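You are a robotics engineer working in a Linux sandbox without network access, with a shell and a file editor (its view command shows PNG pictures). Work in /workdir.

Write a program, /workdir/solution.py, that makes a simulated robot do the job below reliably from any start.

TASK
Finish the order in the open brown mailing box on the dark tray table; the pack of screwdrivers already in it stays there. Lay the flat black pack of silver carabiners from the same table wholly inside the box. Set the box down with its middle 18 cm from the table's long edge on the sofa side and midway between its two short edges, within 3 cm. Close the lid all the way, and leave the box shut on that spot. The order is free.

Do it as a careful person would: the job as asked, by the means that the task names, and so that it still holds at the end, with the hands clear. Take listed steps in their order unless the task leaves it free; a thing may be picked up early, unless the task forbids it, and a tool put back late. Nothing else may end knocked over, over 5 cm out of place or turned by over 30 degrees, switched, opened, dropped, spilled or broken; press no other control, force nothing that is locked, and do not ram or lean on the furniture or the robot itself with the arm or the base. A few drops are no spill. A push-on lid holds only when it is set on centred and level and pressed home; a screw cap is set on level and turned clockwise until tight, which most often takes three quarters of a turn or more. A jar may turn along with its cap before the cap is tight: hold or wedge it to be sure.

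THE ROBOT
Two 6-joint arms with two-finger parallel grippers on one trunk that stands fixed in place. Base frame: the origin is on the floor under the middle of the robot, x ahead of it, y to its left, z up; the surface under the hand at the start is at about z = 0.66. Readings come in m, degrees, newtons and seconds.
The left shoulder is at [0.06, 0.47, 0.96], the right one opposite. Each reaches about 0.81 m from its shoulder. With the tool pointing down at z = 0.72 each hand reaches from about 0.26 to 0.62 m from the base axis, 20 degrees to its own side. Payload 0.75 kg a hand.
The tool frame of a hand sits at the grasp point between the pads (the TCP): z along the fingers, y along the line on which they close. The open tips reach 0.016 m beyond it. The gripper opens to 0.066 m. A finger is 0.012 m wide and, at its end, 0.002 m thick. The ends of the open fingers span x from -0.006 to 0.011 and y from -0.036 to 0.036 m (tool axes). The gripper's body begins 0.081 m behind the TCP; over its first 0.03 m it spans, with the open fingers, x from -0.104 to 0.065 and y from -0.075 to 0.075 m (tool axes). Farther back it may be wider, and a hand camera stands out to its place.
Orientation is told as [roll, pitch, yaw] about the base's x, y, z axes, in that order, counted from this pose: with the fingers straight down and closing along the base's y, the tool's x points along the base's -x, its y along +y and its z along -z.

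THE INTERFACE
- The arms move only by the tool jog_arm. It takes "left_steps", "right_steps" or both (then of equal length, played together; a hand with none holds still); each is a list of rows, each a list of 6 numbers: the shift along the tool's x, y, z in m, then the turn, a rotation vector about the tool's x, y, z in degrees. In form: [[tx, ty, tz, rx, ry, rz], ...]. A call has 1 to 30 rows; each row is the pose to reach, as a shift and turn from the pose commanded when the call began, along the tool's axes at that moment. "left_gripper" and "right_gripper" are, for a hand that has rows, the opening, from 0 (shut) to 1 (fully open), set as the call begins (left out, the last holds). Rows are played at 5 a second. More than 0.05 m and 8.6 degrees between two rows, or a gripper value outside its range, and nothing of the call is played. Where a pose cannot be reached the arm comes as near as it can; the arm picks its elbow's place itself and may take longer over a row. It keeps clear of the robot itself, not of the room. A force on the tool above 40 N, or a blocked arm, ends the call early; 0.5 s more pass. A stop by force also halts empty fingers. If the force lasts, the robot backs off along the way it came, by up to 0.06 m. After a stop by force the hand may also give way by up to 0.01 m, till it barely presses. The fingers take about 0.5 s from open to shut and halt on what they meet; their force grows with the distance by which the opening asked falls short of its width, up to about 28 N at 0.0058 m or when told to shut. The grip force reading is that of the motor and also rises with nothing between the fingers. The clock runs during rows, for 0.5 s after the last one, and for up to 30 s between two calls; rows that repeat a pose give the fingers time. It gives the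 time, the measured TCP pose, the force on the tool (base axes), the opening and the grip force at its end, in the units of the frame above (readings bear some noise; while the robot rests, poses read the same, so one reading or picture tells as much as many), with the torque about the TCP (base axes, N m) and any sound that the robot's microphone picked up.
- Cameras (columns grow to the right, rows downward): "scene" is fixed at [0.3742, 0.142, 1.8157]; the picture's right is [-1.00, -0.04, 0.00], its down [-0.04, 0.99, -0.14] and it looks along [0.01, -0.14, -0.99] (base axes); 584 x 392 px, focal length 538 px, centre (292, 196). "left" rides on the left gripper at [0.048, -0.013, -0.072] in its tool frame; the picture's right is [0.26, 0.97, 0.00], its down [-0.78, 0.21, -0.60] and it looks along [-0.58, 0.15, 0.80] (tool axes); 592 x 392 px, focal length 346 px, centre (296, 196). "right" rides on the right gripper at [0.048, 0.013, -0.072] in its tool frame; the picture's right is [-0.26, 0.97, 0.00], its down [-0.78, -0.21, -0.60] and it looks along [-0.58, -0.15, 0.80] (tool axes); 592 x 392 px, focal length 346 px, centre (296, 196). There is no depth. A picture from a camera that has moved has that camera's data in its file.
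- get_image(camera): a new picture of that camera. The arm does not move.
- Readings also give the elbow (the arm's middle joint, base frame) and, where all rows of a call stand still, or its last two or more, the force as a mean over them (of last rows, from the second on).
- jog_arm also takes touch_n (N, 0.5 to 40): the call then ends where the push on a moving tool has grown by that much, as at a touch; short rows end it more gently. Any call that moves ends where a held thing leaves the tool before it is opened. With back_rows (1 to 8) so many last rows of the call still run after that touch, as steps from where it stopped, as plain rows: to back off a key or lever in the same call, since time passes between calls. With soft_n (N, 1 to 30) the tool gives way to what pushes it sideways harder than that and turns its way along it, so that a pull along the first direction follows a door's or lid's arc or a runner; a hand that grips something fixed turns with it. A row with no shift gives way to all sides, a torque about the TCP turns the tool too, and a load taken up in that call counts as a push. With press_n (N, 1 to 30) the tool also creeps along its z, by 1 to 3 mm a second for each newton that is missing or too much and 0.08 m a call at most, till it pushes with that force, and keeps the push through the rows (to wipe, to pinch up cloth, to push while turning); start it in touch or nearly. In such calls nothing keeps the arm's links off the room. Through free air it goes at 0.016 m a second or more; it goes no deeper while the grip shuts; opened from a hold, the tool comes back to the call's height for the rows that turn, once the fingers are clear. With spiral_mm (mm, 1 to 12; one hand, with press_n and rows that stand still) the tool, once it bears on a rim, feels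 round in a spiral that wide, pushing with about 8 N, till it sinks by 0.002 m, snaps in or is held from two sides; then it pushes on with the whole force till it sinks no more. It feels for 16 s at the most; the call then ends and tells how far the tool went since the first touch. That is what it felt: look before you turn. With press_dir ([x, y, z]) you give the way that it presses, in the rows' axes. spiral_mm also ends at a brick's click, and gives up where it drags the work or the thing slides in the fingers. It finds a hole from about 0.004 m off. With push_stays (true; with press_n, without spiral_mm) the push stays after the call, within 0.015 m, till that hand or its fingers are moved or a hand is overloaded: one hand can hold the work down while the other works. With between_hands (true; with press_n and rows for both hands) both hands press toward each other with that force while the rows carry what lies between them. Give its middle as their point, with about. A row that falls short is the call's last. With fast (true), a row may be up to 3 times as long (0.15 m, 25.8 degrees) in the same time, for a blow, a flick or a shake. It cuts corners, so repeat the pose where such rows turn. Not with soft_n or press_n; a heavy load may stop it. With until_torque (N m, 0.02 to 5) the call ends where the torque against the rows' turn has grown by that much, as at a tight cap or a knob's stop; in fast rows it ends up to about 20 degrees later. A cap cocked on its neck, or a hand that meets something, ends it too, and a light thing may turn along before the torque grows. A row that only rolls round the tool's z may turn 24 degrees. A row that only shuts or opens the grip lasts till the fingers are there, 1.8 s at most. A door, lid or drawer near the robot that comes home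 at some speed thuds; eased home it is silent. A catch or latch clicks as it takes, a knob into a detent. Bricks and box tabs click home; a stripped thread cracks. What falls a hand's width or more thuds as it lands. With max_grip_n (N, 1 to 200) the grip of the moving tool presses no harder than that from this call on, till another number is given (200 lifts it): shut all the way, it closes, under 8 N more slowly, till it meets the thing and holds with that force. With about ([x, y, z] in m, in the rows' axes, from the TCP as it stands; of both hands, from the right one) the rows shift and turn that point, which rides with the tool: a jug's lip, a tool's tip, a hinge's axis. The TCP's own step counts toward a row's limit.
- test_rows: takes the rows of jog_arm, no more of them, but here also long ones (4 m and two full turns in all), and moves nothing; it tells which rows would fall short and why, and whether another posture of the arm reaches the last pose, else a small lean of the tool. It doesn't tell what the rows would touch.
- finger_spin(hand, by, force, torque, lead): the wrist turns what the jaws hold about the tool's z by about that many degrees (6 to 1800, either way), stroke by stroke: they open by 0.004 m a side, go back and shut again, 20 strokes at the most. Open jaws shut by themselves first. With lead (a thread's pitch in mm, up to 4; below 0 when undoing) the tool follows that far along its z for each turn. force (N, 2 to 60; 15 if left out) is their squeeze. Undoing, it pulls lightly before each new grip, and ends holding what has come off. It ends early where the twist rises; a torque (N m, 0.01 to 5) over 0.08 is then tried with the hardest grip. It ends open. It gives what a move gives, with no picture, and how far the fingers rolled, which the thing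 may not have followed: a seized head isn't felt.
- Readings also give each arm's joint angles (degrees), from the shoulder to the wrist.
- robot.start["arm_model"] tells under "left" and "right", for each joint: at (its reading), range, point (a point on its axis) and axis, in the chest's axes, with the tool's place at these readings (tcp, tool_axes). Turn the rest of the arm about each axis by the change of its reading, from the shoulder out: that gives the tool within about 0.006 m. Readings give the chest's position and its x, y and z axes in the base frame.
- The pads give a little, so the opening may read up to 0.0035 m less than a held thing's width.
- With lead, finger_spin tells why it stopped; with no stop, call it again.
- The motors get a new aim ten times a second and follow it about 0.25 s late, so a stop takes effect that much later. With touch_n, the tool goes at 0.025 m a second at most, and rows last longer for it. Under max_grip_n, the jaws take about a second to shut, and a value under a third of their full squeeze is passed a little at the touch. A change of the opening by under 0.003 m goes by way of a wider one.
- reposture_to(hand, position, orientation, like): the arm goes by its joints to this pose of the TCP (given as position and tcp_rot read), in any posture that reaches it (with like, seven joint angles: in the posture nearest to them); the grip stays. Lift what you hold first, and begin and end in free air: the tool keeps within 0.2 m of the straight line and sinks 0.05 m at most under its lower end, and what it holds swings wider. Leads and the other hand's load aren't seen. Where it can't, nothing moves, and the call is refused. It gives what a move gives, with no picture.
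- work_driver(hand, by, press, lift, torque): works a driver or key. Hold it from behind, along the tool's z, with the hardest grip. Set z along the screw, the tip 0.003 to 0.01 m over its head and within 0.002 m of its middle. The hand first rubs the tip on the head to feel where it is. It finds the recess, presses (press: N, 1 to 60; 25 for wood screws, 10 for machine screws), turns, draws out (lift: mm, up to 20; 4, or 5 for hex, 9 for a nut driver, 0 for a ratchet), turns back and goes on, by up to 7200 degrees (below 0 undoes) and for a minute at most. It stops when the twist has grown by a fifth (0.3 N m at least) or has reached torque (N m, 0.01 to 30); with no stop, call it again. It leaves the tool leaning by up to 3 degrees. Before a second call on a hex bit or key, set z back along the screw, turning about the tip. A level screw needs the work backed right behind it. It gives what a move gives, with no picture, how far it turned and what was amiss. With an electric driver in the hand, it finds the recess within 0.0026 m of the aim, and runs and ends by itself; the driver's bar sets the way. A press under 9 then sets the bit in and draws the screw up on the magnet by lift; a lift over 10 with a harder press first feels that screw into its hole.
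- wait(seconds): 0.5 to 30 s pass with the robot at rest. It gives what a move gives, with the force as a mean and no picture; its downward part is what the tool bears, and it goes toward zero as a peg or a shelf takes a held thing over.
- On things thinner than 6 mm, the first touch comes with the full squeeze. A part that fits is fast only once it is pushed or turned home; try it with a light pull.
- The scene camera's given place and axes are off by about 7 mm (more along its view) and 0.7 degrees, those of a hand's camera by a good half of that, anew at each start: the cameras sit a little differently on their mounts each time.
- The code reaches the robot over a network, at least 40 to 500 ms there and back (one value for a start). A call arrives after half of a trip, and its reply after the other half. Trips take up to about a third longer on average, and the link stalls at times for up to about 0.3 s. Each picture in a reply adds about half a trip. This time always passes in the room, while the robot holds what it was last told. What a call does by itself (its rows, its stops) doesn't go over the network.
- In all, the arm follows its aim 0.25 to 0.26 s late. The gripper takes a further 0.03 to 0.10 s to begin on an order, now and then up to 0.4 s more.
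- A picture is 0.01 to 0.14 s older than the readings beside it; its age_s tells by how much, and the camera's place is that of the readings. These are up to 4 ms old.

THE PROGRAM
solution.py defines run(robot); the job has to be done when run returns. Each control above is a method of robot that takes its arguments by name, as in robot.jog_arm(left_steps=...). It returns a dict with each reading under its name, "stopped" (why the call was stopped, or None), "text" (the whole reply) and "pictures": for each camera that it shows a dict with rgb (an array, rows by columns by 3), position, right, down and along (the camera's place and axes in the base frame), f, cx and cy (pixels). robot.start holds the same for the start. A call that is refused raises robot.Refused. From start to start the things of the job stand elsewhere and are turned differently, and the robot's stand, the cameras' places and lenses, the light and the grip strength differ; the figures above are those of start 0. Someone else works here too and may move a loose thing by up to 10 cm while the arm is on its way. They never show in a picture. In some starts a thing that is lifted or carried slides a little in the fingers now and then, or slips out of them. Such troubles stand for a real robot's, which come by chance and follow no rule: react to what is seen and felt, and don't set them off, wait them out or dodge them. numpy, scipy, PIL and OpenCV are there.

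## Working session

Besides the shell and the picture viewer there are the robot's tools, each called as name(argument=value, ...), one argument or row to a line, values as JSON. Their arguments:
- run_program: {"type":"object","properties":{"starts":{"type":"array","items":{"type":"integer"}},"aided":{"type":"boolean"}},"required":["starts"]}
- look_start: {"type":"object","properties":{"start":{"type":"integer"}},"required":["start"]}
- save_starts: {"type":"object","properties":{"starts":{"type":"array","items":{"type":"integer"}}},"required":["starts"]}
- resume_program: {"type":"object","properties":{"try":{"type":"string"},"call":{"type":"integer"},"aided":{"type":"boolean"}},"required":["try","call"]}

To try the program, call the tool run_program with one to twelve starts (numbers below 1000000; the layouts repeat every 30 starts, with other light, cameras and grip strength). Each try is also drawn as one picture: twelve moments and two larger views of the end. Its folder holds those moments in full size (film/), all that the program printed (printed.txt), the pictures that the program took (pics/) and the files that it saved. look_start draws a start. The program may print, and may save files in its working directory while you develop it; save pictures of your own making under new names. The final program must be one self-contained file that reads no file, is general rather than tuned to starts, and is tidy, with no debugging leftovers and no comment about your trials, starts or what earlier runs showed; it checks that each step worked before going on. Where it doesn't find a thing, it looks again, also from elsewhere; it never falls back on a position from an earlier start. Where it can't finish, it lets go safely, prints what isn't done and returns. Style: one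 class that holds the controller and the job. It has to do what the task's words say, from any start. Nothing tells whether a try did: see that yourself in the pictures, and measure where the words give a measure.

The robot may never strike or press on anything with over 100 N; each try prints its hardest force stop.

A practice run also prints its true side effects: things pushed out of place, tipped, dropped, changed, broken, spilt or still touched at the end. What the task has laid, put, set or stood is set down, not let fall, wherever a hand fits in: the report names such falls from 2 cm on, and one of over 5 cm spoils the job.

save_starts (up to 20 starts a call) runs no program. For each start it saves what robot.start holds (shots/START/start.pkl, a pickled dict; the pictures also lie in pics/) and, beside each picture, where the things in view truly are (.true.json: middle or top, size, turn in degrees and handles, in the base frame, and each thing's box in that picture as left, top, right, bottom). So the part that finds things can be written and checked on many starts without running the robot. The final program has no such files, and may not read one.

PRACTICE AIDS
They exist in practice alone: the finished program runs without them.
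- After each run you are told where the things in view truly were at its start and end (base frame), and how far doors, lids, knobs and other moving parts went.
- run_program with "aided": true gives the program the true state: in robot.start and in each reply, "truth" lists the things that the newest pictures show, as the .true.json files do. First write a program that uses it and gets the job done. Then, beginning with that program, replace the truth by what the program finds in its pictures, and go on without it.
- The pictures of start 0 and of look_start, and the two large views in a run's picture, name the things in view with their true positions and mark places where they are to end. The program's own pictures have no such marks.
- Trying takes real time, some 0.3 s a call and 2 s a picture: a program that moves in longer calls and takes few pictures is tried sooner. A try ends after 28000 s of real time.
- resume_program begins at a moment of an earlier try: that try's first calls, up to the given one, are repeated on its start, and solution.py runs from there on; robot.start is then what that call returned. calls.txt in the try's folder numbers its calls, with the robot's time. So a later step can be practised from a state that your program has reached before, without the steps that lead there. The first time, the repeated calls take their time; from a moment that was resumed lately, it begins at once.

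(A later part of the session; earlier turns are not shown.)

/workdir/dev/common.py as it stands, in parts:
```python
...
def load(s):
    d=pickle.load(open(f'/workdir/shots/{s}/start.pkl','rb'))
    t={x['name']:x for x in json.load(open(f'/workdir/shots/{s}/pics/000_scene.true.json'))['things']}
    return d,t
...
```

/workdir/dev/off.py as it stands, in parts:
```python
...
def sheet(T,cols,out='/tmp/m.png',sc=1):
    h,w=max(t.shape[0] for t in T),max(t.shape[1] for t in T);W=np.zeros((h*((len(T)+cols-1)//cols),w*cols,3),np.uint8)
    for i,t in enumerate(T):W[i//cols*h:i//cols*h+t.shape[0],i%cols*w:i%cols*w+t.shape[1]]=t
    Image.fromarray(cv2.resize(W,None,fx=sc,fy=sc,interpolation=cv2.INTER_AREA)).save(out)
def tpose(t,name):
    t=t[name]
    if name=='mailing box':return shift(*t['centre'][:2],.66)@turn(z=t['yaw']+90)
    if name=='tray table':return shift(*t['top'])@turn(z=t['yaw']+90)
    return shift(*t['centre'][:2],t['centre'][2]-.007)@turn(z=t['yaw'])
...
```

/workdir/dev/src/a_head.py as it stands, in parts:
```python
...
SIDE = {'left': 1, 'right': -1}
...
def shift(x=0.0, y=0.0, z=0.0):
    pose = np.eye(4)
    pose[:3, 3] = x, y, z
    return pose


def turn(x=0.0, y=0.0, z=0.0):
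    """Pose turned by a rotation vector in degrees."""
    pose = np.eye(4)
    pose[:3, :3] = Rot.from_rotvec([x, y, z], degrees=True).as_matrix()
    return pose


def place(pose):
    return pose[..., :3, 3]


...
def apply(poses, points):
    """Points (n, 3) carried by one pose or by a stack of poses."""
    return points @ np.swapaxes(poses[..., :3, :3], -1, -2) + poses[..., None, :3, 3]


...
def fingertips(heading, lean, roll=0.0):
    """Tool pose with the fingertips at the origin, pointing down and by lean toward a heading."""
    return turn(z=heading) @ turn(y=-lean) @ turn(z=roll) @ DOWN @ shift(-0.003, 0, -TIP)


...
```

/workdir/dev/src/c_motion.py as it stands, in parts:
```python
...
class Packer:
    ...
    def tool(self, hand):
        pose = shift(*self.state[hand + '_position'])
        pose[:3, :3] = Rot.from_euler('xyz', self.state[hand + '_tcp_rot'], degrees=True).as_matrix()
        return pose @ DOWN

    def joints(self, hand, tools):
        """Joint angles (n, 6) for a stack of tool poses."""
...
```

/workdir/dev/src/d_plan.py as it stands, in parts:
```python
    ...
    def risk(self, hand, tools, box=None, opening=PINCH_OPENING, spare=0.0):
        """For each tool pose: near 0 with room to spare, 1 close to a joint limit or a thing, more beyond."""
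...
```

```bash
cd /workdir/dev; cat src/e_job.py; cat src/spy.py; cat mk.sh; cat j1.py; cat e9.py; cat v.py
```

```text
    def realign(self, offset):
        """Shift the scene camera, and with it all that it has shown, to where the arms find things."""
        self.mount['scene'] = self.mount['scene'] + offset
        self.table, self.box = shift(*offset) @ self.table, shift(*offset) @ self.box

    def find_table(self):
        picture = self.look('scene')
        table, box = find_table_and_box(picture)
        if table[1] < 0.45 or box[1] < 0.45:
            return False
        rise = table[0][2, 3] - box[0][2, 3]
        self.table, self.box = table[0], shift(z=rise) @ box[0]
        view = place(self.table) - picture['position']
        self.realign(view * (TABLE_Z - self.table[2, 3]) / view[2])
        picture = dict(picture, position=picture['position'] + self.mount['scene'], hidden=False)
        platform, score, _ = fit(picture, brownness(picture), platform_marks, np.eye(4), (0.015, 0, 0, 0, 0, 1),
                                 (0.015, 0.006, 0.002))
        self.note('platform', place(platform), score, self.mount['scene'])
        if score > 0.15 and abs(platform[0, 3]) < 0.045:
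            self.realign(np.array([-0.005 - platform[0, 3], 0, 0]))
        return True

    def find_box(self, picture):
        marks = box_marks if self.lid_open else shut_box_marks
        image, spread = brownness(picture), (0.008, 0.008, 0, 0, 0, 2)
        fits = [fit(picture, image, marks, self.box, spread, (0.008, 0.004, 0.002)),
                *find(picture, image, marks, self.box, 0.16, range(-30, 31, 3), 0.003, spread)]
        pose, score, share = ranked(fits)[0]
        self.note('box', pose, score, share)
        if score > 0.45 and share > 0.3:
            self.box = pose
            return True
        return False

    def find_pack(self, picture):
        image, spread = brightness(picture), (0.005, 0.005, 0, 0, 0, 2)
        fits = find(picture, image, pack_marks, self.table, 0.32, range(0, 360, 4), 0.002, spread)
        fits += find(picture, image, pack_marks, self.box @ shift(z=REST_HEIGHT), 0.1, range(0, 360, 4), 0.002, spread)
        pose, score, share = ranked(fits)[0]
        self.note('pack', pose, score, share)
        if score > 0.33 and share > 0.4:
            self.pack = pose
            return True
        return False

    def park(self):
        for hand in HANDS:
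            if apart(self.tool(hand), REST[hand])[0] > 0.05:
                self.travel(hand, REST[hand])
                self.take_up(hand)

    def sight_pack(self, hand, reach):
        """Update the pack's pose from a hand's camera. False if it is not within reach of where it was."""
        picture = self.look(hand)
        image, spread = brightness(picture), (0.005, 0.005, 0.006, 2.5, 2.5, 2.5)
        fits = [fit(picture, image, pack_marks, self.pack, spread, (0.004, 0.002, 0.001))]
        if fits[0][1] < 0.42:
            fits += find(picture, image, pack_marks, self.pack, reach, range(-28, 29, 4), 0.002, spread)
        pose, score, share = ranked(fits)[0]
        self.note('sight', pose, score, share, hand)
        if score > 0.25 and share > 0.12:
            self.pack = pose
            return True
        return False

    def pinch(self, hand, hold):
        """Guided by the hand's camera, set the fingertips on the card astride a carabiner and shut them."""
        self.grip(hand, PINCH_OPENING)
        if not self.travel(hand, self.pack @ shift(z=0.11) @ hold @ shift(0.03)):
            return False
        for look in range(8):
            expected = place(self.pack @ hold)
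            if not self.sight_pack(hand, 0.13):
                return False
            surprise = (place(self.pack @ hold) - expected) * [1, 1, 0]
            if norm(surprise) < (0.015 if look else 0.035):
                self.realign(surprise)
            if self.risk(hand, self.pack @ hold) > MAX_RISK:
                return False
            x, y, z = place(inv(self.pack) @ self.tool(hand)) - place(hold)
            self.note('off', np.array([x, y, z]) * 1000)
            if z < 0.003 and abs(x) < 0.007 and abs(y) < 0.006:
                return PINCHED[0] < self.grip(hand, 0) < PINCHED[1]
            if z < 0.04 and abs(x) < 0.005 and abs(y) < 0.006:
                self.follow(hand, line([self.tool(hand), self.pack @ shift(z=-0.004) @ hold], 0.005), free=False)
                continue
            hover = self.pack @ shift(z=0.028) @ hold
            if z < 0.02:
                self.follow(hand, line([self.tool(hand), shift(z=0.028 - z) @ self.tool(hand)]))
            if np.hypot(x, y) > 0.045:
                self.travel(hand, hover)
            self.settle(hand, hover)
        return False

    def release(self, hand, opening=PINCH_OPENING):
        self.grip(hand, opening)
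        self.follow(hand, line([self.tool(hand), shift(z=0.035) @ self.tool(hand)], 0.008))

    def drag_pack(self, hand, hold, spot):
        if self.pinch(hand, hold):
            move = shift(*place(spot)[:2]) @ turn(z=yaw(spot) - yaw(self.pack)) @ shift(*-place(self.pack)[:2])
            start = shift(z=0.002) @ self.tool(hand)
            self.follow(hand, line([self.tool(hand), start, move @ start], 0.008, 3), free=False)
        self.release(hand)

    def carry_pack(self, hand, hold, spot):
        spot = inv(self.box) @ spot
        if not self.pinch(hand, hold) or not self.sight_pack(hand, 0.02):
            return self.release(hand)
        hold, floor = inv(self.pack) @ self.tool(hand), (self.pack @ LINK)[2, 3] - TABLE_Z
        slant = Rot.align_vectors([self.pack[:3, 2]], [[0, 0, 1]])[0].as_matrix()
        self.note('slant', Rot.from_matrix(slant).as_rotvec(degrees=True), floor)

        def carry(poses, step=0.012, swing=5.0, **options):
            tools = shift(z=floor) @ line([self.pack, *poses], step, swing) @ hold
            tools[:, :3, :3] = slant @ tools[:, :3, :3]
            self.pack = poses[-1]
            return self.follow(hand, tools, **options) and self.state[hand + '_opening'] > PINCHED[0]

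        self.pack = shift(*place(self.pack)[:2], TABLE_Z) @ turn(z=yaw(self.pack))
        spot, slot = self.box @ spot, self.slot(hand, hold, self.box)[0]
        raised = shift(z=CARRY_HEIGHT) @ spot
        pivot = shift(max(0, PLATFORM[1, 0] + norm(PACK_HALF) + 0.025 - spot[0, 3])) @ raised
        joints = np.degrees(self.joints(hand, np.array([pivot, slot]) @ hold))
        rough = np.diff(joints[:, 0] - joints[:, 5])[0]
        spin = rough + (yaw(inv(pivot) @ slot) - rough + 180) % 360 - 180
        ok = carry([shift(z=0.015) @ self.pack, shift(z=0.02) @ spot], 0.008, 3)
        self.peek(hand, 'lifted')
        ok = ok and carry([raised, pivot, pivot @ turn(z=spin / 2), pivot @ turn(z=spin)])
        self.peek(hand, 'turned')
        ok = ok and carry([shift(z=CARRY_HEIGHT - REST_HEIGHT) @ slot @ shift(0.015)])
        self.peek(hand, 'above')
        for back, height, angle in ((0.012, 0.10, 18), (0.012, 0.065, 18), (-0.006, 0.055, 18), (-0.002, 0.025, 6), (0.002, 0.012, 0)):
            ok = ok and carry([slot @ shift(-back, 0, height) @ turn(y=angle)], 0.007, 3, free=False)
        self.peek(hand, 'in')
        ok and carry([slot @ shift(-0.002, 0, -0.018)], 0.002, free=False, touch_n=7)
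        self.peek(hand, 'down')
        self.release(hand, self.state[hand + '_opening'] + 0.01)
        self.peek(hand, 'released')

    def shove(self, axis, distance):
        """Slide the box along one of its axes."""
        cost, hand, start = self.plan_shove(axis, distance)
        if cost > 4 * MAX_RISK:
            raise Unfinished('the box is out of reach')
        way = self.box[:3, axis] * np.sign(distance)
        end = shift(*way * (abs(distance) + RUN_UP)) @ start
        self.grip(hand, FULL_OPENING)
        if self.travel(hand, shift(z=0.06) @ start) and self.settle(hand, start, 0.004):
            self.follow(hand, line([start, end], 0.007), free=False)
            back = shift(*-way * 0.012) @ self.tool(hand)
            self.follow(hand, line([self.tool(hand), back, shift(z=0.06) @ back]))
            self.box = shift(*way * abs(distance)) @ self.box

    def is_packed(self):
        outline = apply(inv(self.box) @ self.pack, corners(PACK_HALF))
        return (abs(outline[:, :2]) < np.add(BOX_HALF, 0.003)).all() and outline[:, 2].max() < BOX_HEIGHT - 0.02

    def survey(self):
        self.park()
        picture = self.look('scene')
        if not self.find_box(picture):
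            raise Unfinished('the box was not found')
        return picture

    def fill_box(self):
        for _ in range(12):
            if not self.find_pack(self.survey()):
                raise Unfinished('the pack was not found')
            if self.is_packed():
                return
            cost, (action, *arguments) = self.plan_packing()
            self.note('plan', cost, action.__name__, *arguments)
            action(*arguments)
        raise Unfinished('the pack did not go into the box')

    def move_box(self, spot, tolerance):
        """Slide the box to a spot in the table frame."""
        for _ in range(8):
            error = place(inv(self.box) @ self.table @ spot)[:2]
            self.note('error', error)
            if norm(error) < tolerance:
                return
            axis = abs(error).argmax()
            self.shove(axis, error[axis])
            self.survey()
        raise Unfinished('the box did not get to its spot')

    def close_lid(self):
        cost, hand, path = self.plan_lid()
        self.note('lid', cost, hand)
        self.grip(hand, 0)
        self.travel(hand, path[0])
        self.settle(hand, path[1], 0.005)
        self.follow(hand, line(path[1:], 0.008), free=False)
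        self.follow(hand, line([self.tool(hand), self.tool(hand) @ shift(z=-0.06)]))
        self.lid_open = False
        self.survey()
        for x in (0.07, -0.075):
            self.note('press', self.press(x))
            self.peek('scene', 'pressed')

    def press(self, x):
        """Press on the lid with shut fingertips, and give the height above the table at which it stands firm."""
        spot = self.box @ shift(x, 0, BOX_HEIGHT + WALL)
        poses = [(hand, spot @ fingertips(heading, lean), lean)
                 for hand, heading, lean in product(HANDS, range(-135, 136, 45), (0, 12, 24, 36))]
        hand, pose, _ = min(poses, key=lambda p: self.risk(p[0], shift(z=0.03) @ p[1], opening=0) + (p[2] / 50) ** 2
                            + apart(p[1], self.tool(p[0]))[0])
        self.grip(hand, 0)
        self.travel(hand, shift(z=0.05) @ pose)
        self.settle(hand, shift(z=0.028) @ pose, 0.003)
        self.follow(hand, line([self.tool(hand), shift(z=-0.014) @ pose], 0.002), free=False, touch_n=12)
        height = (self.tool(hand) @ shift(0.003, 0, TIP))[2, 3] - TABLE_Z
        self.follow(hand, line([self.tool(hand), shift(z=0.05) @ pose]))
        return height

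    def run(self):
        for hand in HANDS:
            self.mount[hand], score = self.calibrate(hand, self.annotate(hand, self.robot.start['pictures'][hand]))
            self.note('mount', self.mount[hand], score)
        for hand in HANDS:
            self.follow(hand, self.swing(hand, [self.tool(hand), REST[hand]]), free=False)
            self.take_up(hand)
        if not self.find_table():
            raise Unfinished('the table was not found')
        self.fill_box()
        spot = shift(TABLE_HALF[0] - SPOT_FROM_EDGE)
        aside = next(spot @ shift(y=y) for y in sorted(np.linspace(-0.1, 0.1, 21), key=abs)
                     if apply(self.table @ spot @ shift(y=y), corners(BOX_HALF))[:, 0].min() > PLATFORM[1, 0] + 0.025)
        self.move_box(aside, 0.012)
        self.close_lid()
        self.survey()
        self.move_box(spot, 0.014)

import pickle,time,traceback
np.set_printoptions(precision=4,suppress=True,linewidth=200)
class Spy:
    """development wrapper: logs calls, pictures and truth"""
    def __init__(s,r):
        s.r=r;s.start=r.start;s.Refused=r.Refused;s.log=[];s.pics=[];s.truth={};s.last=r.start;s.n=0;s.tag='';s.upd(r.start)
    def upd(s,r):
        for t in (r.get('truth') or []):
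            if isinstance(t,dict): s.truth[t['name']]=t
    def jog_arm(s,**k):
        r=s.r.jog_arm(**k);s.n+=1;s.upd(r);s.last=r
        extra=[l for l in r['text'].split('\n') if l and not l.startswith(('left_','right_','chest','t:')) and 'joints allow' not in l and 'stops so far' not in l]
        if extra:print('  TEXT',s.n,extra)
        return r
    def reposture_to(s,**k):
        s.n+=1;r=s.r.reposture_to(**k);s.last=r;h=k['hand'];print('  repost',r['t'],r['stopped'],r[h+'_position'],r[h+'_tcp_rot']);return r
    def wait(s,**k):
        s.n+=1;r=s.r.wait(**k);s.last=r;return r
    def get_image(s,camera):
        r=s.r.get_image(camera=camera);s.n+=1;s.upd(r)
        s.pics.append(dict(n=s.n,cam=camera,tag=s.tag,truth=dict(s.truth),seen=[t['name'] for t in r.get('truth') or []],state={k:v for k,v in s.last.items() if k.startswith(('left','right'))}))
        return r
    def pose(s,name):
        t=s.truth[name]
        if name=='mailing box':return shift(*t['centre'][:2],.66)@turn(z=t['yaw']+90)
        if name=='tray table':return shift(*t['top'])@turn(z=t['yaw']+90)
        return shift(*t['centre'][:2],t['centre'][2]-.007)@turn(z=t['yaw'])
    def tp(s,tag='',keys=('carab','mailing','screwdriver')):
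        print('TRUE',tag,{k[:5]+k[-3:]:v['now'] if 'now' in v else (v.get('centre'),v.get('yaw'),v.get('tilt'),v.get('foot_top_z')) for k,v in s.truth.items() if k.startswith(keys)})
class Dev(Packer):
    def follow(s,hand,path,*a,**k):
        t0=s.tool(hand);c0=s.command[hand];r=super().follow(hand,path,*a,**k);t=s.tool(hand);L=s.state
        s.robot.log.append((hand,s.joints(hand,np.array([t0,c0,t,s.command[hand]])),s.joints(hand,np.array(path)),r,a,k))
        print(f"  #{s.robot.n} t{L['t']:.0f} {hand} to",place(path[-1]).round(3),'err mm',((place(t)-place(path[-1]))*1000).round(1),'%.1f deg'%apart(t,path[-1])[1],'F',L[hand+'_wrist_force'],'op',L[hand+'_opening'],'' if r else 'STOP')
        return r
    def note(s,tag,*a):
        r=s.robot
        def f(x):
            if isinstance(x,np.ndarray) and x.shape==(4,4): return '[%.3f %.3f %.3f y%.0f t%.0f]'%(*place(x),yaw(x),tilt(x))
            if isinstance(x,(float,np.floating)): return '%.3f'%x
            return str(x)
        e=''
        name={'box':'mailing box','pack':'carabiner pack','sight':'carabiner pack'}.get(tag)
        if name in r.truth:
            L=LINK if tag=='sight' else np.eye(4);t=r.pose(name)
            e='ERR %s yaw %.1f'%((place(a[0]@L-t@L)*1000).round(0),yaw(inv(t)@a[0]))
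        if r.pics and name:r.pics[-1].setdefault('fits',[]).append((tag,a))
        print('*',r.n,tag,*map(f,a),e)
    def look(s,c):
        p=super().look(c);s.robot.pics[-1].update(mount=dict(s.mount),box=s.box,pack=s.pack,table=s.table);return p
    def peek(s,h,tag):
        if not s.robot.truth:return
        s.robot.tag=tag
        s.look('scene')
        if tag in('above',):s.look(h)
        s.robot.tp(tag,('carab','mailing'));s.robot.tag=''
def run(robot):
    spy=Spy(robot)
    try:experiment(spy)
    except Exception:print(traceback.format_exc())
    finally:
        pickle.dump((spy.log,spy.pics),open('log.pkl','wb'));print('\n'*3000)
#!/bin/sh
cd /workdir/dev; cat src/[a-r]_*.py src/spy.py $1 > ../solution.py
def experiment(r): Dev(r).run()
def experiment(r):
    b=Dev(r)
    for h in HANDS: b.mount[h],_=b.calibrate(h,b.annotate(h,r.start['pictures'][h]))
    for h in HANDS: b.follow(h,b.swing(h,[b.tool(h),REST[h]]),free=False);b.take_up(h)
    b.find_table();b.find_pack(b.survey())
    h='left' if b.pack[1,3]>0 else 'right'
    b.grip(h,.045)
    for y in (.021,.027):
        hold=shift(.005,y)@fingertips(90,0)
        b.travel(h,b.pack@shift(z=.11)@hold@shift(.03));b.sight_pack(h,.13)
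        for k in range(2): b.settle(h,b.pack@shift(z=.028)@hold);b.sight_pack(h,.13)
        b.follow(h,line([b.tool(h),b.pack@shift(z=.016)@hold,b.pack@shift(z=-.004)@hold],.005),free=False)
        b.grip(h,0);ok=b.sight_pack(h,.02);d=inv(b.pack)@b.tool(h);o=f"{ok} tip {(place(d@shift(.003,0,TIP))*1000).round(1)} op {b.state[h+'_opening']}"
        P=lambda dy,z,l:b.pack@shift(.005,y+dy,z)@fingertips(90,-l)
        sh=lambda l:[P(-.04,.17,l),P(-.04,.14,l)]*2+[P(-.04,.155,l)]
        for tag,path,st in(('half',[P(-.01,.06,0)],.008),('up',[P(-.04,.12,0),P(-.06,.155,0)],.008),('l25',[P(-.04,.155,25)],.008),('sh',sh(25),.025),('l45',[P(-.04,.155,45)],.008),('sh',sh(45),.025),('dn',[P(-.04,.12,25),P(-.01,.05,10)],.008),('flat',[P(0,0,0)],.006)):
            b.follow(h,line([b.tool(h),*path],st,4),free=tag!='flat');r.tag=tag;b.look(h);o+=f" | {tag} {b.state[h+'_opening']} t{r.truth['carabiner pack']['tilt']}"
            if tag=='l25':b.look('scene')
            if b.state[h+'_opening']<.015:break
        print('RES',y,o);r.tag=''
        b.release(h,.045)
from off import *
# v.py cols scale run:n,n,n ...
T=[]
for a in sys.argv[3:]:
    run,ns=a.split(':');ns=[int(x) for x in ns.split(',')]
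    for m,b,p in runpics(glob.glob('../runs/'+run.replace('_','_start'))[0],only=ns):
        it=[({'box':box_marks}.get(t,pack_marks),x[0]) for t,x in m.get('fits',[])]
        im=draw(p,it);cv2.putText(im,f"{run} {m['n']} {m['tag']}",(4,14),0,.45,(0,255,255));T.append(im)
sheet(T,int(sys.argv[1]),sc=float(sys.argv[2]))
```

```bash
cd /workdir/dev; cat off.py; cat lay.py; python3 lay.py; cat p1.py; ls ../runs; ls ../runs/018_start42 ../runs/018_start42/film; grep -v '^$' ../runs/018_start42/printed.txt | grep RES
```

```text
import glob,types,time,sys
from common import load,loadpic,Image,pickle,json
for f in sorted(glob.glob('/workdir/dev/src/[a-r]_*.py')):
    globals().setdefault('_s',[]).append(open(f).read())
exec(''.join(_s))
np.set_printoptions(precision=3,suppress=True,linewidth=200)
def draw(pic,items,sc=1):
    im=pic['rgb'].copy();im[pic['hidden']]=im[pic['hidden']]//2+np.array([0,0,60],np.uint8)
    im=cv2.resize(im,None,fx=sc,fy=sc,interpolation=cv2.INTER_CUBIC)
    for marks,T in items:
        for u in project(pic,apply(T,marks(apply(inv(T),pic['position'])[0],0)[0])): 
            x,y=((u+.5)*sc-.5).round().astype(int)
            if 0<=x<im.shape[1] and 0<=y<im.shape[0]: im[y,x]=(0,255,0)
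    return im
def sheet(T,cols,out='/tmp/m.png',sc=1):
    h,w=max(t.shape[0] for t in T),max(t.shape[1] for t in T);W=np.zeros((h*((len(T)+cols-1)//cols),w*cols,3),np.uint8)
    for i,t in enumerate(T):W[i//cols*h:i//cols*h+t.shape[0],i%cols*w:i%cols*w+t.shape[1]]=t
    Image.fromarray(cv2.resize(W,None,fx=sc,fy=sc,interpolation=cv2.INTER_AREA)).save(out)
def tpose(t,name):
    t=t[name]
    if name=='mailing box':return shift(*t['centre'][:2],.66)@turn(z=t['yaw']+90)
    if name=='tray table':return shift(*t['top'])@turn(z=t['yaw']+90)
    return shift(*t['centre'][:2],t['centre'][2]-.007)@turn(z=t['yaw'])
def diff(a,b): return np.r_[(place(a)-place(b))*1000,(yaw(a)-yaw(b)+180)%360-180].round(1)
_d0=load(0)[0]
def runpics(run,cal=False,only=None):
    """yields (meta, packer, picture) for every picture of a run"""
    _,P=pickle.load(open(run+'/log.pkl','rb'));F=[f for f in sorted(glob.glob(run+'/pics/*.png')) if '/000_' not in f]
    s=int(run.split('start')[-1]);b=Packer(types.SimpleNamespace(start=_d0))
    if cal and 'mount' not in P[-1]:
        for h in HANDS:
            c=loadpic(run+f'/pics/000_{h}.png');c={k:c[k] for k in('position','right','down','along','f','cx','cy','rgb')}
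            c0=_d0['pictures'][h];c.update({k:np.array(c0[k]) for k in('position','right','down','along')})
            b.mount[h],sc=b.calibrate(h,c)
    for m,f in zip(P,F):
        if only is not None and not (only(m) if callable(only) else m["n"] in only):continue
        b.state=m['state'];m['file']=f;m['layout']=load(s%30)[1];m['start']=s
        if 'mount' in m:b.mount=m['mount']
        c=loadpic(f);c={k:c[k] for k in('position','right','down','along','f','cx','cy','rgb')}
        yield m,b,b.annotate(m['cam'],c)
from off import *
for s in range(30):
    d,t=load(s);tab,box,pack=[tpose(t,n) for n in('tray table','mailing box','carabiner pack')]
    link=place(pack@shift(.041,-.037));c=apply(pack,corners(PACK_HALF));cb=apply(inv(box),c)
    pass
    print(s,'tab',place(tab)[:2],round(yaw(tab)),'box',place(box)[:2],round(yaw(box)),'pack',place(pack)[:2],round(yaw(pack)),'link',link[:2],'xmin %.3f'%c[:,0].min(),'gap to box %.3f'%(-BOX_HALF[0]-cb[:,0].max()),[k for k in t if k not in('carabiner pack','mailing box','tray table','mailing box lid','screwdriver pack')])
0 tab [0.407 0.   ] 0 box [0.51  0.017] 0 pack [ 0.283 -0.104] -92 link [ 0.245 -0.144] xmin 0.171 gap to box 0.022 []
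1 tab [0.407 0.   ] 0 box [0.496 0.016] 0 pack [ 0.299 -0.149] -177 link [ 0.256 -0.114] xmin 0.212 gap to box 0.018 []
2 tab [0.407 0.05 ] 0 box [0.477 0.056] 0 pack [ 0.265 -0.057] 4 link [ 0.308 -0.091] xmin 0.177 gap to box 0.031 []
3 tab [0.407 0.05 ] 0 box [0.53 0.03] 0 pack [ 0.295 -0.072] -14 link [ 0.326 -0.118] xmin 0.190 gap to box 0.037 []
4 tab [0.407 0.   ] 0 box [ 0.493 -0.004] 0 pack [0.285 0.056] -12 link [0.317 0.011] xmin 0.183 gap to box 0.014 []
5 tab [ 0.457 -0.05 ] 0 box [ 0.568 -0.054] 0 pack [ 0.344 -0.142] 14 link [ 0.393 -0.168] xmin 0.239 gap to box 0.026 []
6 tab [0.407 0.   ] 0 box [0.474 0.019] 0 pack [0.268 0.012] 172 link [0.233 0.054] xmin 0.173 gap to box 0.018 []
7 tab [ 0.407 -0.05 ] 0 box [ 0.514 -0.033] 0 pack [ 0.288 -0.07 ] 167 link [ 0.256 -0.025] xmin 0.184 gap to box 0.030 []
8 tab [ 0.407 -0.05 ] 0 box [ 0.543 -0.044] 0 pack [ 0.288 -0.027] -16 link [ 0.317 -0.074] xmin 0.180 gap to box 0.054 []
9 tab [ 0.457 -0.05 ] 0 box [ 0.528 -0.042] 0 pack [ 0.313 -0.047] -179 link [ 0.271 -0.011] xmin 0.230 gap to box 0.040 []
10 tab [0.407 0.05 ] 0 box [0.506 0.035] 0 pack [ 0.301 -0.056] -9 link [ 0.336 -0.099] xmin 0.204 gap to box 0.015 []
11 tab [0.252 0.323] 45 box [0.325 0.407] 45 pack [0.276 0.165] -132 link [0.221 0.159] xmin 0.140 gap to box 0.027 ['tape measure card', 'tape measure']
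12 tab [0.457 0.15 ] 0 box [0.58  0.158] 0 pack [0.342 0.03 ] -174 link [0.297 0.063] xmin 0.250 gap to box 0.053 []
13 tab [ 0.407 -0.05 ] 0 box [ 0.547 -0.032] 0 pack [ 0.286 -0.18 ] 7 link [ 0.331 -0.212] xmin 0.192 gap to box 0.075 []
14 tab [ 0.407 -0.05 ] 0 box [ 0.484 -0.066] 0 pack [ 0.285 -0.047] -176 link [ 0.242 -0.013] xmin 0.197 gap to box 0.018 []
15 tab [0.407 0.   ] 0 box [0.488 0.005] 0 pack [ 0.296 -0.099] -176 link [ 0.253 -0.065] xmin 0.208 gap to box 0.011 []
16 tab [0.407 0.05 ] 0 box [0.529 0.06 ] 0 pack [ 0.307 -0.108] -3 link [ 0.346 -0.147] xmin 0.220 gap to box 0.043 []
17 tab [0.407 0.05 ] 0 box [0.505 0.037] 0 pack [ 0.314 -0.015] -179 link [0.272 0.021] xmin 0.231 gap to box 0.016 []
18 tab [0.457 0.05 ] 0 box [0.577 0.065] 0 pack [ 0.334 -0.003] -162 link [0.284 0.02 ] xmin 0.223 gap to box 0.040 []
19 tab [0.457 0.05 ] 0 box [0.536 0.06 ] 0 pack [ 0.34 -0.03] 0 link [ 0.381 -0.067] xmin 0.259 gap to box 0.022 []
20 tab [ 0.407 -0.05 ] 0 box [ 0.507 -0.061] 0 pack [ 0.28  -0.091] 168 link [ 0.248 -0.046] xmin 0.178 gap to box 0.033 []
21 tab [0.407 0.   ] 0 box [ 0.497 -0.004] 0 pack [ 0.281 -0.119] 168 link [ 0.249 -0.074] xmin 0.179 gap to box 0.022 []
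22 tab [ 0.407 -0.05 ] 0 box [ 0.536 -0.038] 0 pack [ 0.303 -0.116] -106 link [ 0.256 -0.145] xmin 0.175 gap to box 0.013 []
23 tab [0.407 0.   ] 0 box [0.498 0.012] 0 pack [ 0.264 -0.093] 179 link [ 0.224 -0.055] xmin 0.181 gap to box 0.059 []
24 tab [0.407 0.   ] 0 box [ 0.538 -0.02 ] 0 pack [ 0.284 -0.096] 86 link [ 0.324 -0.058] xmin 0.169 gap to box 0.047 []
25 tab [0.407 0.   ] 0 box [0.496 0.017] 0 pack [ 0.273 -0.117] 10 link [ 0.32  -0.146] xmin 0.174 gap to box 0.032 []
26 tab [0.407 0.   ] 0 box [ 0.503 -0.015] 0 pack [ 0.3   -0.056] -3 link [ 0.339 -0.095] xmin 0.213 gap to box 0.024 []
27 tab [ 0.457 -0.05 ] 0 box [ 0.529 -0.033] 0 pack [ 0.34 -0.13] 0 link [ 0.381 -0.167] xmin 0.259 gap to box 0.015 []
28 tab [0.407 0.05 ] 0 box [0.543 0.039] 0 pack [ 0.291 -0.02 ] -14 link [ 0.322 -0.066] xmin 0.186 gap to box 0.054 []
29 tab [ 0.407 -0.05 ] 0 box [ 0.541 -0.045] 0 pack [ 0.294 -0.043] 137 link [0.289 0.012] xmin 0.160 gap to box 0.021 []
from off import *
def desc(T):
    return 'yaw %.0f lean %.0f'%(yaw(T@DOWN),tilt(T@DOWN))
for s in range(int(sys.argv[1]),30,2):
    d,t=load(s);b=Packer(types.SimpleNamespace(start=d));b.table,b.box,b.pack=[tpose(t,n) for n in('tray table','mailing box','carabiner pack')]
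    b.carry_pack,b.drag_pack,b.shove='carry','drag','shove';o=[]
    for i in range(5):
        t0=time.time();c,a=b.plan_packing();dt=time.time()-t0
        if a[0]=='shove': k=b.plan_shove(0,a[2]);b.box=b.box@shift(a[2]);o.append('shove %.2f (%.1f/%.1f)'%(a[2],c,k[0]));continue
        o.append('%s %.1f %s %s %s d%s'%(a[0],c,a[1][0],'L' if a[2][0,3]>0 else 'H',desc(a[2]),diff(a[3],b.pack)[[0,1,3]].round().astype(int)))
        if a[0]=='drag': b.pack=a[3]
        else: o.append('slot %.2f'%(inv(b.box)@b.slot(a[1],a[2],b.box)[0])[1,3]);break
    goal=b.table@shift(.02);k=b.plan_shove(0,(inv(b.box)@goal)[0,3]);o.append('PULL %.1f %s %s'%(k[0],k[1][0],desc(k[2])))
    b.box=goal;k=b.plan_lid();o.append('LID %.1f %s %s y%.2f'%(k[0],k[1][0],desc(k[2][1]),(inv(goal)@k[2][1])[1,3]))
    print(s,'%.1fs'%dt,' | '.join(o))
003_start11
004_start13
005_start13
006_start5
007_start13
008_start27
009_start8
010_start8
011_start14
011_start44
012_start101
012_start90
012_start93
013_start100
013_start102
013_start103
013_start104
013_start91
013_start92
013_start94
013_start95
013_start96
013_start97
013_start98
013_start99
014_start17
014_start26
015_start12
015_start13
016_start12
016_start13
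016_start42
016_start43
017_start42
018_start13
018_start42
018_start43
../runs/018_start42:
calls.txt
film
film.png
log.pkl
pics
printed.txt
solution.py

../runs/018_start42/film:
00_0s.png
01_11s.png
02_16s.png
03_31s.png
04_37s.png
05_50s.png
06_57s.png
07_63s.png
08_70s.png
09_81s.png
10_89s.png
11_98s.png
RES 0.021 True tip [ 5.1 18.3 -1. ] op 0.0322 | half 0.0316 t26 | up 0.0316 t41 | l25 0.0314 t17 | sh 0.0314 t19 | l45 0.0314 t6 | sh 0.0308 t13 | dn 0.0296 t23 | flat 0.0288 t0
RES 0.027 True tip [ 5.2 28.9 -0.7] op 0.0352 | half 0.0 t0
```

View /workdir/start0/pics/000_scene.png

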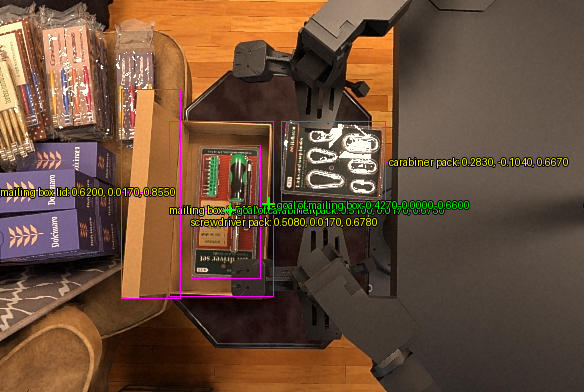

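View /workdir/start0/pics/000_right.png

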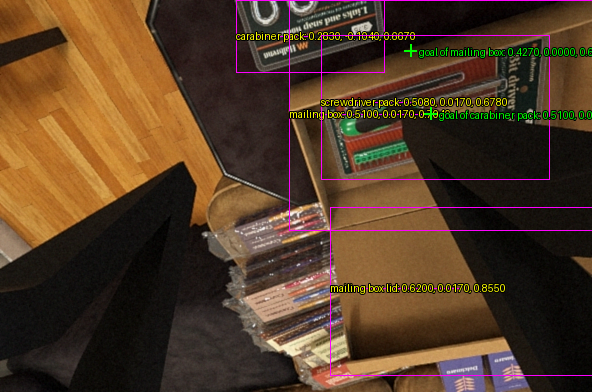

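View /workdir/runs/018_start42/film.png

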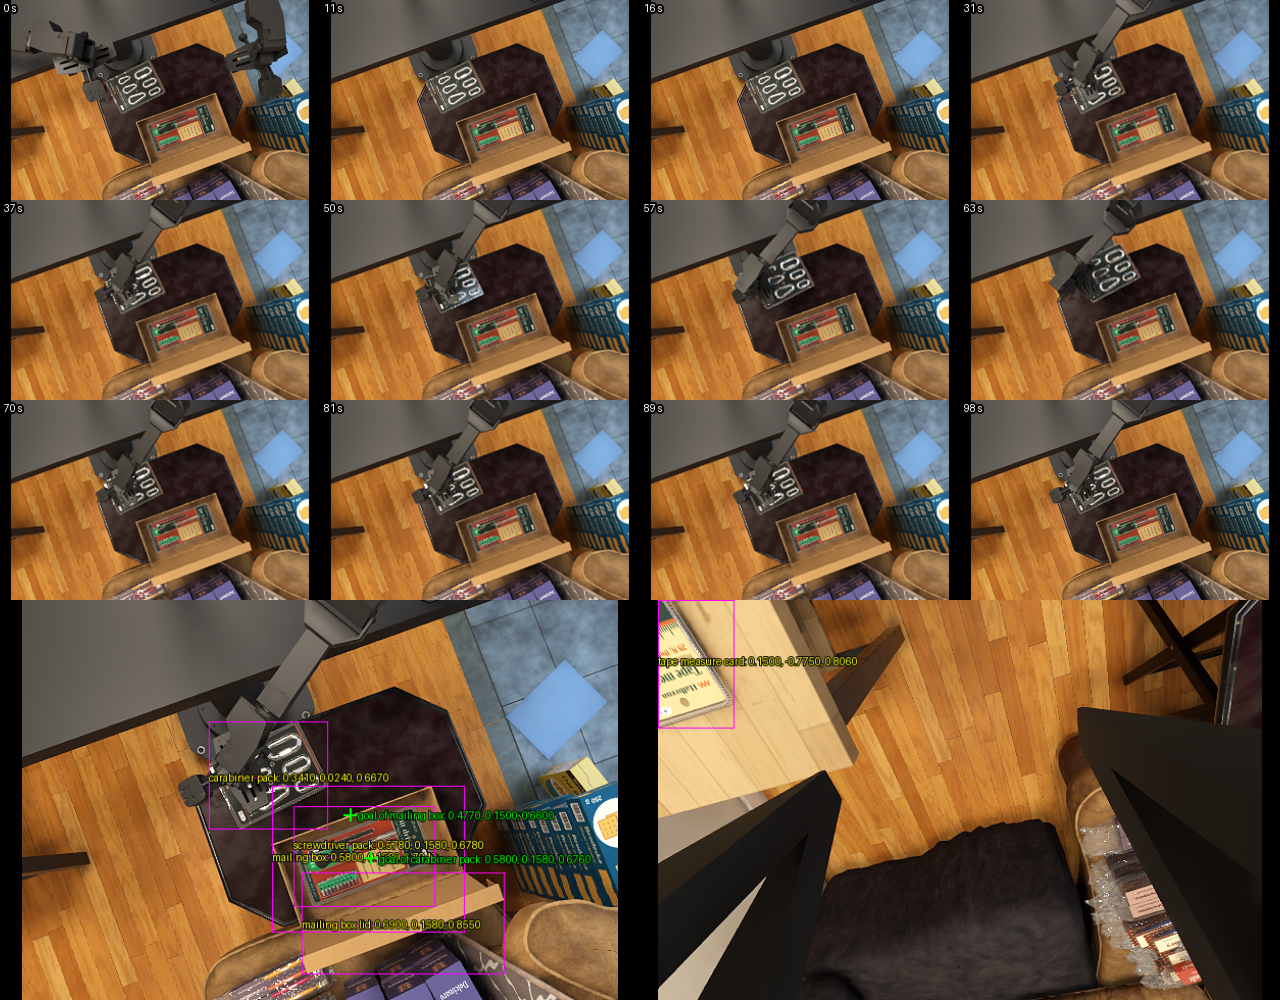

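```bash
cd /workdir/dev; cat common.py; python3 -c "
from off import *
d,t=load(0)
m=d['arm_model']['right']
print({k:m[k] for k in('at','range')})
import json,glob
names={}
for s in range(40):
    d,t=load(s);T=tpose(t,'tray table')
    for k,v in t.items():
        if k not in names and 'centre' in v: names[k]=(s,apply(inv(T),np.array([v['centre']]))[0],v.get('size'))
for k,v in names.items():print(k,v)
sheet([load(s)[0]['pictures']['scene']['rgb'] for s in (5,11,12,13)],2)
"
```

```text
import json,pickle,numpy as np,cv2
from PIL import Image
from scipy.spatial.transform import Rotation as Rot
def load(s):
    d=pickle.load(open(f'/workdir/shots/{s}/start.pkl','rb'))
    t={x['name']:x for x in json.load(open(f'/workdir/shots/{s}/pics/000_scene.true.json'))['things']}
    return d,t
def proj(c,P):
    P=np.asarray(P,float)-np.asarray(c['position'])
    z=P@np.asarray(c['along'])
    return np.stack([c['cx']+c['f']*(P@np.asarray(c['right']))/z,c['cy']+c['f']*(P@np.asarray(c['down']))/z],-1)
def ray(c,u,v):
    return np.asarray(c['along'])+(u-c['cx'])/c['f']*np.asarray(c['right'])+(v-c['cy'])/c['f']*np.asarray(c['down'])
def onz(c,u,v,z):
    r=ray(c,u,v);p=np.asarray(c['position']);return p+r*(z-p[2])/r[2]
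def ortho(c,z,x0,x1,y0,y1,res):
    # picture up = +x, picture right = -y
    xs=np.arange(x1,x0,-res);ys=np.arange(y1,y0,-res)
    X,Y=np.meshgrid(xs,ys,indexing='ij')
    uv=proj(c,np.stack([X,Y,np.full_like(X,z)],-1)).astype(np.float32)-0.5
    return cv2.remap(c['rgb'],uv[...,0],uv[...,1],cv2.INTER_CUBIC)
def loadpic(path):
    c=json.load(open(path.replace('.png','.json')))
    c={k:(np.array(v) if isinstance(v,list) else v) for k,v in c.items()}
    c['rgb']=np.array(Image.open(path).convert('RGB'))
    return c
{'at': [52.15, 18.17, 0.0, 68.86, 0.0, 93.84, 52.09], 'range': [[-175.0, 175.0], [-104.0, 70.0], [0.0, 0.0], [2.0, 178.0], [-175.0, 175.0], [-105.0, 126.0], [-175.0, 175.0]]}
carabiner pack (0, array([-0.124, -0.104,  0.007]), [0.162, 0.219, 0.014])
mailing box (0, array([0.103, 0.017, 0.044]), [0.345, 0.185, 0.088])
mailing box lid (0, array([0.213, 0.017, 0.195]), None)
screwdriver pack (0, array([0.101, 0.017, 0.018]), [0.132, 0.281, 0.028])
tape measure card (11, array([-0.307, -0.925,  0.146]), [0.098, 0.194, 0.013])
tape measure (11, array([-0.354, -0.925,  0.162]), [0.081, 0.074, 0.04])
```

View /tmp/m.png

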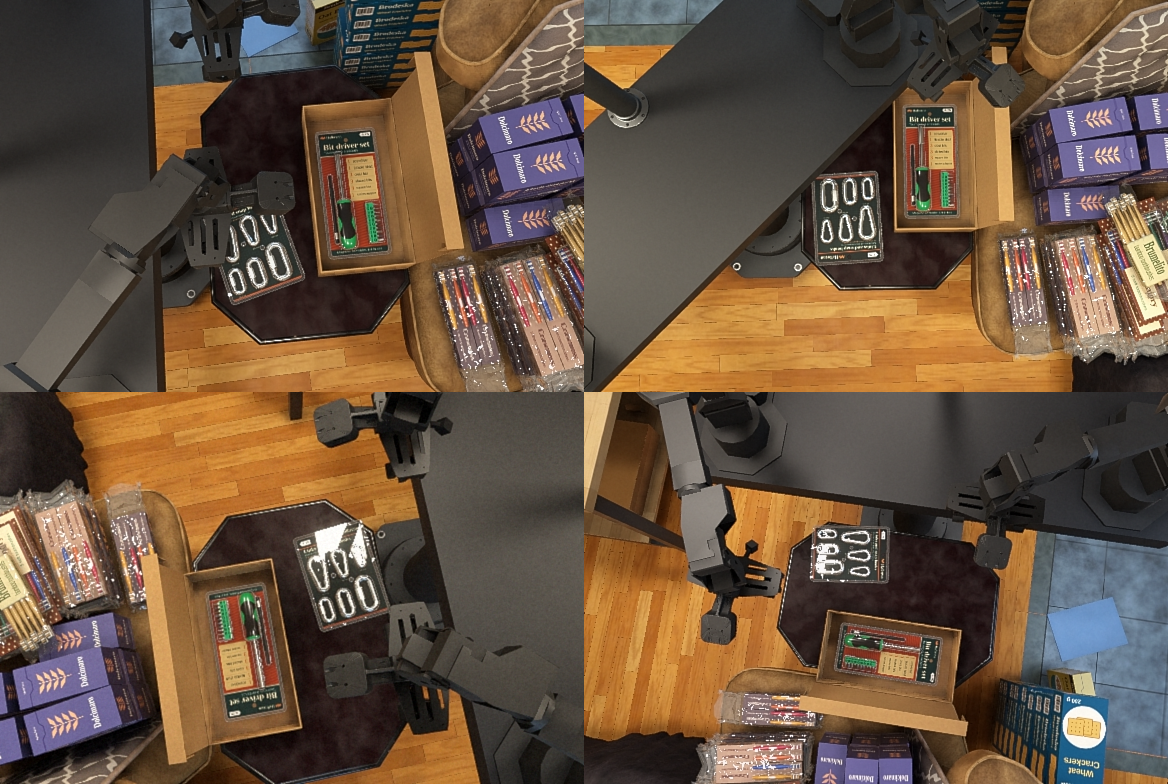

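```bash
cd /workdir/dev; cp -r src src_old1; sed -i 's/JOINT_LIMITS = .*/JOINT_LIMITS = np.array([(-170, -175, 31, -140, 14, -170), (170, 15, 155, 140, 122, 170)])/' src/a_head.py
cat > k1.py <<'E'
from off import *
d,t=load(1);b=Packer(types.SimpleNamespace(start=d))
print(np.degrees(b.joints('right',b.tool('right')[None])),d['right_joint angles'])
for s,h in((1,'right'),(12,'right'),(14,'right'),(18,'right'),(13,'left'),(2,'left'),(5,'left')):
    d,t=load(s);b.table,b.box,b.pack=[tpose(t,n) for n in('tray table','mailing box','carabiner pack')];S=SIDE[h]
    edge=b.table@shift(-.115,S*.235)@turn(z=90-S*(90+12))
    hold=shift(-S*.02,.0695,.0005)@fingertips(-90+S*12,90,90*S)
    slot=b.box@turn(z=90-90*S)@shift(0,-.044)
    T=lambda z,a:slot@shift(0,-.1095,z)@turn(x=a)@shift(0,.1095)
    P=[edge@hold,edge@shift(z=.13)@hold,T(.13,0)@hold,T(.13,30)@hold,T(.01,30)@hold,slot@shift(-S*.02,.1,.04)@fingertips(-90+S*20,35,90*S-S*20)@shift(0,-S*.033)]
    print(s,h)
    for p,o in zip(P,(.066,0,0,0,.066,.066)):print('  ',place(p),np.degrees(b.joints(h,p[None]))[0].round(),b.risk(h,p,opening=o).round(2))
E
python3 k1.py
```

```text
[[ 50.268 -71.431  72.725   0.052  89.269  50.266]] [50.3, 7.4, 0.0, 83.9, 0.1, 89.3, 50.2]
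1 right
   [ 0.29  -0.323  0.661] [ -13.    1.  102.   77.   87. -103.] 0.01
   [ 0.29  -0.323  0.791] [-13. -25. 123.  77.  88. -98.] 0.0
   [ 0.476 -0.026  0.791] [ 34. -17.  75. 131.  68. -67.] 0.18
   [0.476 0.001 0.888] [ 39. -40.  75.  89.  32. -27.] 0.0
   [0.476 0.001 0.768] [ 39. -25.  72. 109.  34. -50.] 0.01
   [ 0.474 -0.021  0.731] [ 42. -25.  65.  42.  24.   7.] 0.05
12 right
   [ 0.34  -0.173  0.661] [ 19.  -0.  92. 109.  91. -92.] 0.0
   [ 0.34  -0.173  0.791] [ 19. -25. 112. 109.  89. -87.] 0.0
   [0.56  0.116 0.791] [ 40.  12.   8. 114.  42. -31.] 5345.02
   [0.56  0.143 0.888] [44. -6.  8. 45. 41. 29.] 5344.88
   [0.56  0.143 0.768] [44.  4.  8. 56. 34. 16.] 5344.89
   [0.558 0.121 0.731] [46.  2.  8. 18. 49. 39.] 5344.9
14 right
   [ 0.29  -0.373  0.661] [ -24.    1.  100.   66.   86. -100.] 0.0
   [ 0.29  -0.373  0.791] [-24. -25. 120.  66.  88. -94.] 0.0
   [ 0.464 -0.108  0.791] [ 25. -21.  89. 125.  77. -72.] 0.15
   [ 0.464 -0.081  0.888] [ 31. -49.  91.  95.  38. -40.] 0.0
   [ 0.464 -0.081  0.768] [ 31. -31.  89. 113.  42. -62.] 0.01
   [ 0.462 -0.103  0.731] [ 36. -33.  84.  65.  21. -23.] 0.1
18 right
   [ 0.34  -0.273  0.661] [ -1.   0.  95.  89.  90. -95.] 0.0
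   [ 0.34  -0.273  0.791] [ -1. -25. 115.  89.  90. -89.] 0.0
   [0.557 0.023 0.791] [ 33.  -3.  40. 122.  56. -48.] 0.18
   [0.557 0.05  0.888] [ 38. -21.  37.  63.  38.   5.] 0.1
   [0.557 0.05  0.768] [ 38.  -7.  33.  75.  34. -10.] 0.55
   [0.555 0.028 0.731] [41.  1. 11. 22. 49. 30.] 1666.72
13 left
   [0.29  0.273 0.661] [  1.   2. 103. -89.  90. 105.] 0.01
   [0.29  0.273 0.791] [  1. -24. 124. -89.  90.  99.] 0.0
   [0.527 0.01  0.791] [ -32.  -10.   59. -126.   63.   57.] 0.15
   [ 0.527 -0.017  0.888] [-37. -31.  58. -76.  35.  12.] 0.0
   [ 0.527 -0.017  0.768] [-37. -17.  55. -92.  34.  32.] 0.01
   [0.525 0.005 0.731] [-40. -16.  45. -31.  33. -18.] 0.03
2 left
   [0.29  0.373 0.661] [ 24.   1. 100. -66.  86. 100.] 0.0
   [0.29  0.373 0.791] [ 24. -25. 120. -66.  88.  94.] 0.0
   [0.457 0.098 0.791] [ -26.  -21.   89. -126.   77.   73.] 0.15
   [0.457 0.071 0.888] [-33. -49.  91. -97.  37.  40.] 0.0
   [0.457 0.071 0.768] [ -33.  -31.   89. -114.   41.   63.] 0.01
   [0.455 0.093 0.731] [-37. -33.  84. -65.  20.  21.] 0.12
5 left
   [0.34  0.273 0.661] [  1.   0.  95. -89.  90.  95.] 0.0
   [0.34  0.273 0.791] [  1. -25. 115. -89.  90.  89.] 0.0
   [ 0.548 -0.012  0.791] [ -33.   -5.   47. -123.   58.   51.] 0.15
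   [ 0.548 -0.039  0.888] [-37. -25.  45. -67.  36.   1.] 0.01
   [ 0.548 -0.039  0.768] [-37. -11.  41. -81.  34.  18.] 0.03
   [ 0.546 -0.017  0.731] [-40.  -7.  27. -25.  42. -26.] 4.6
```

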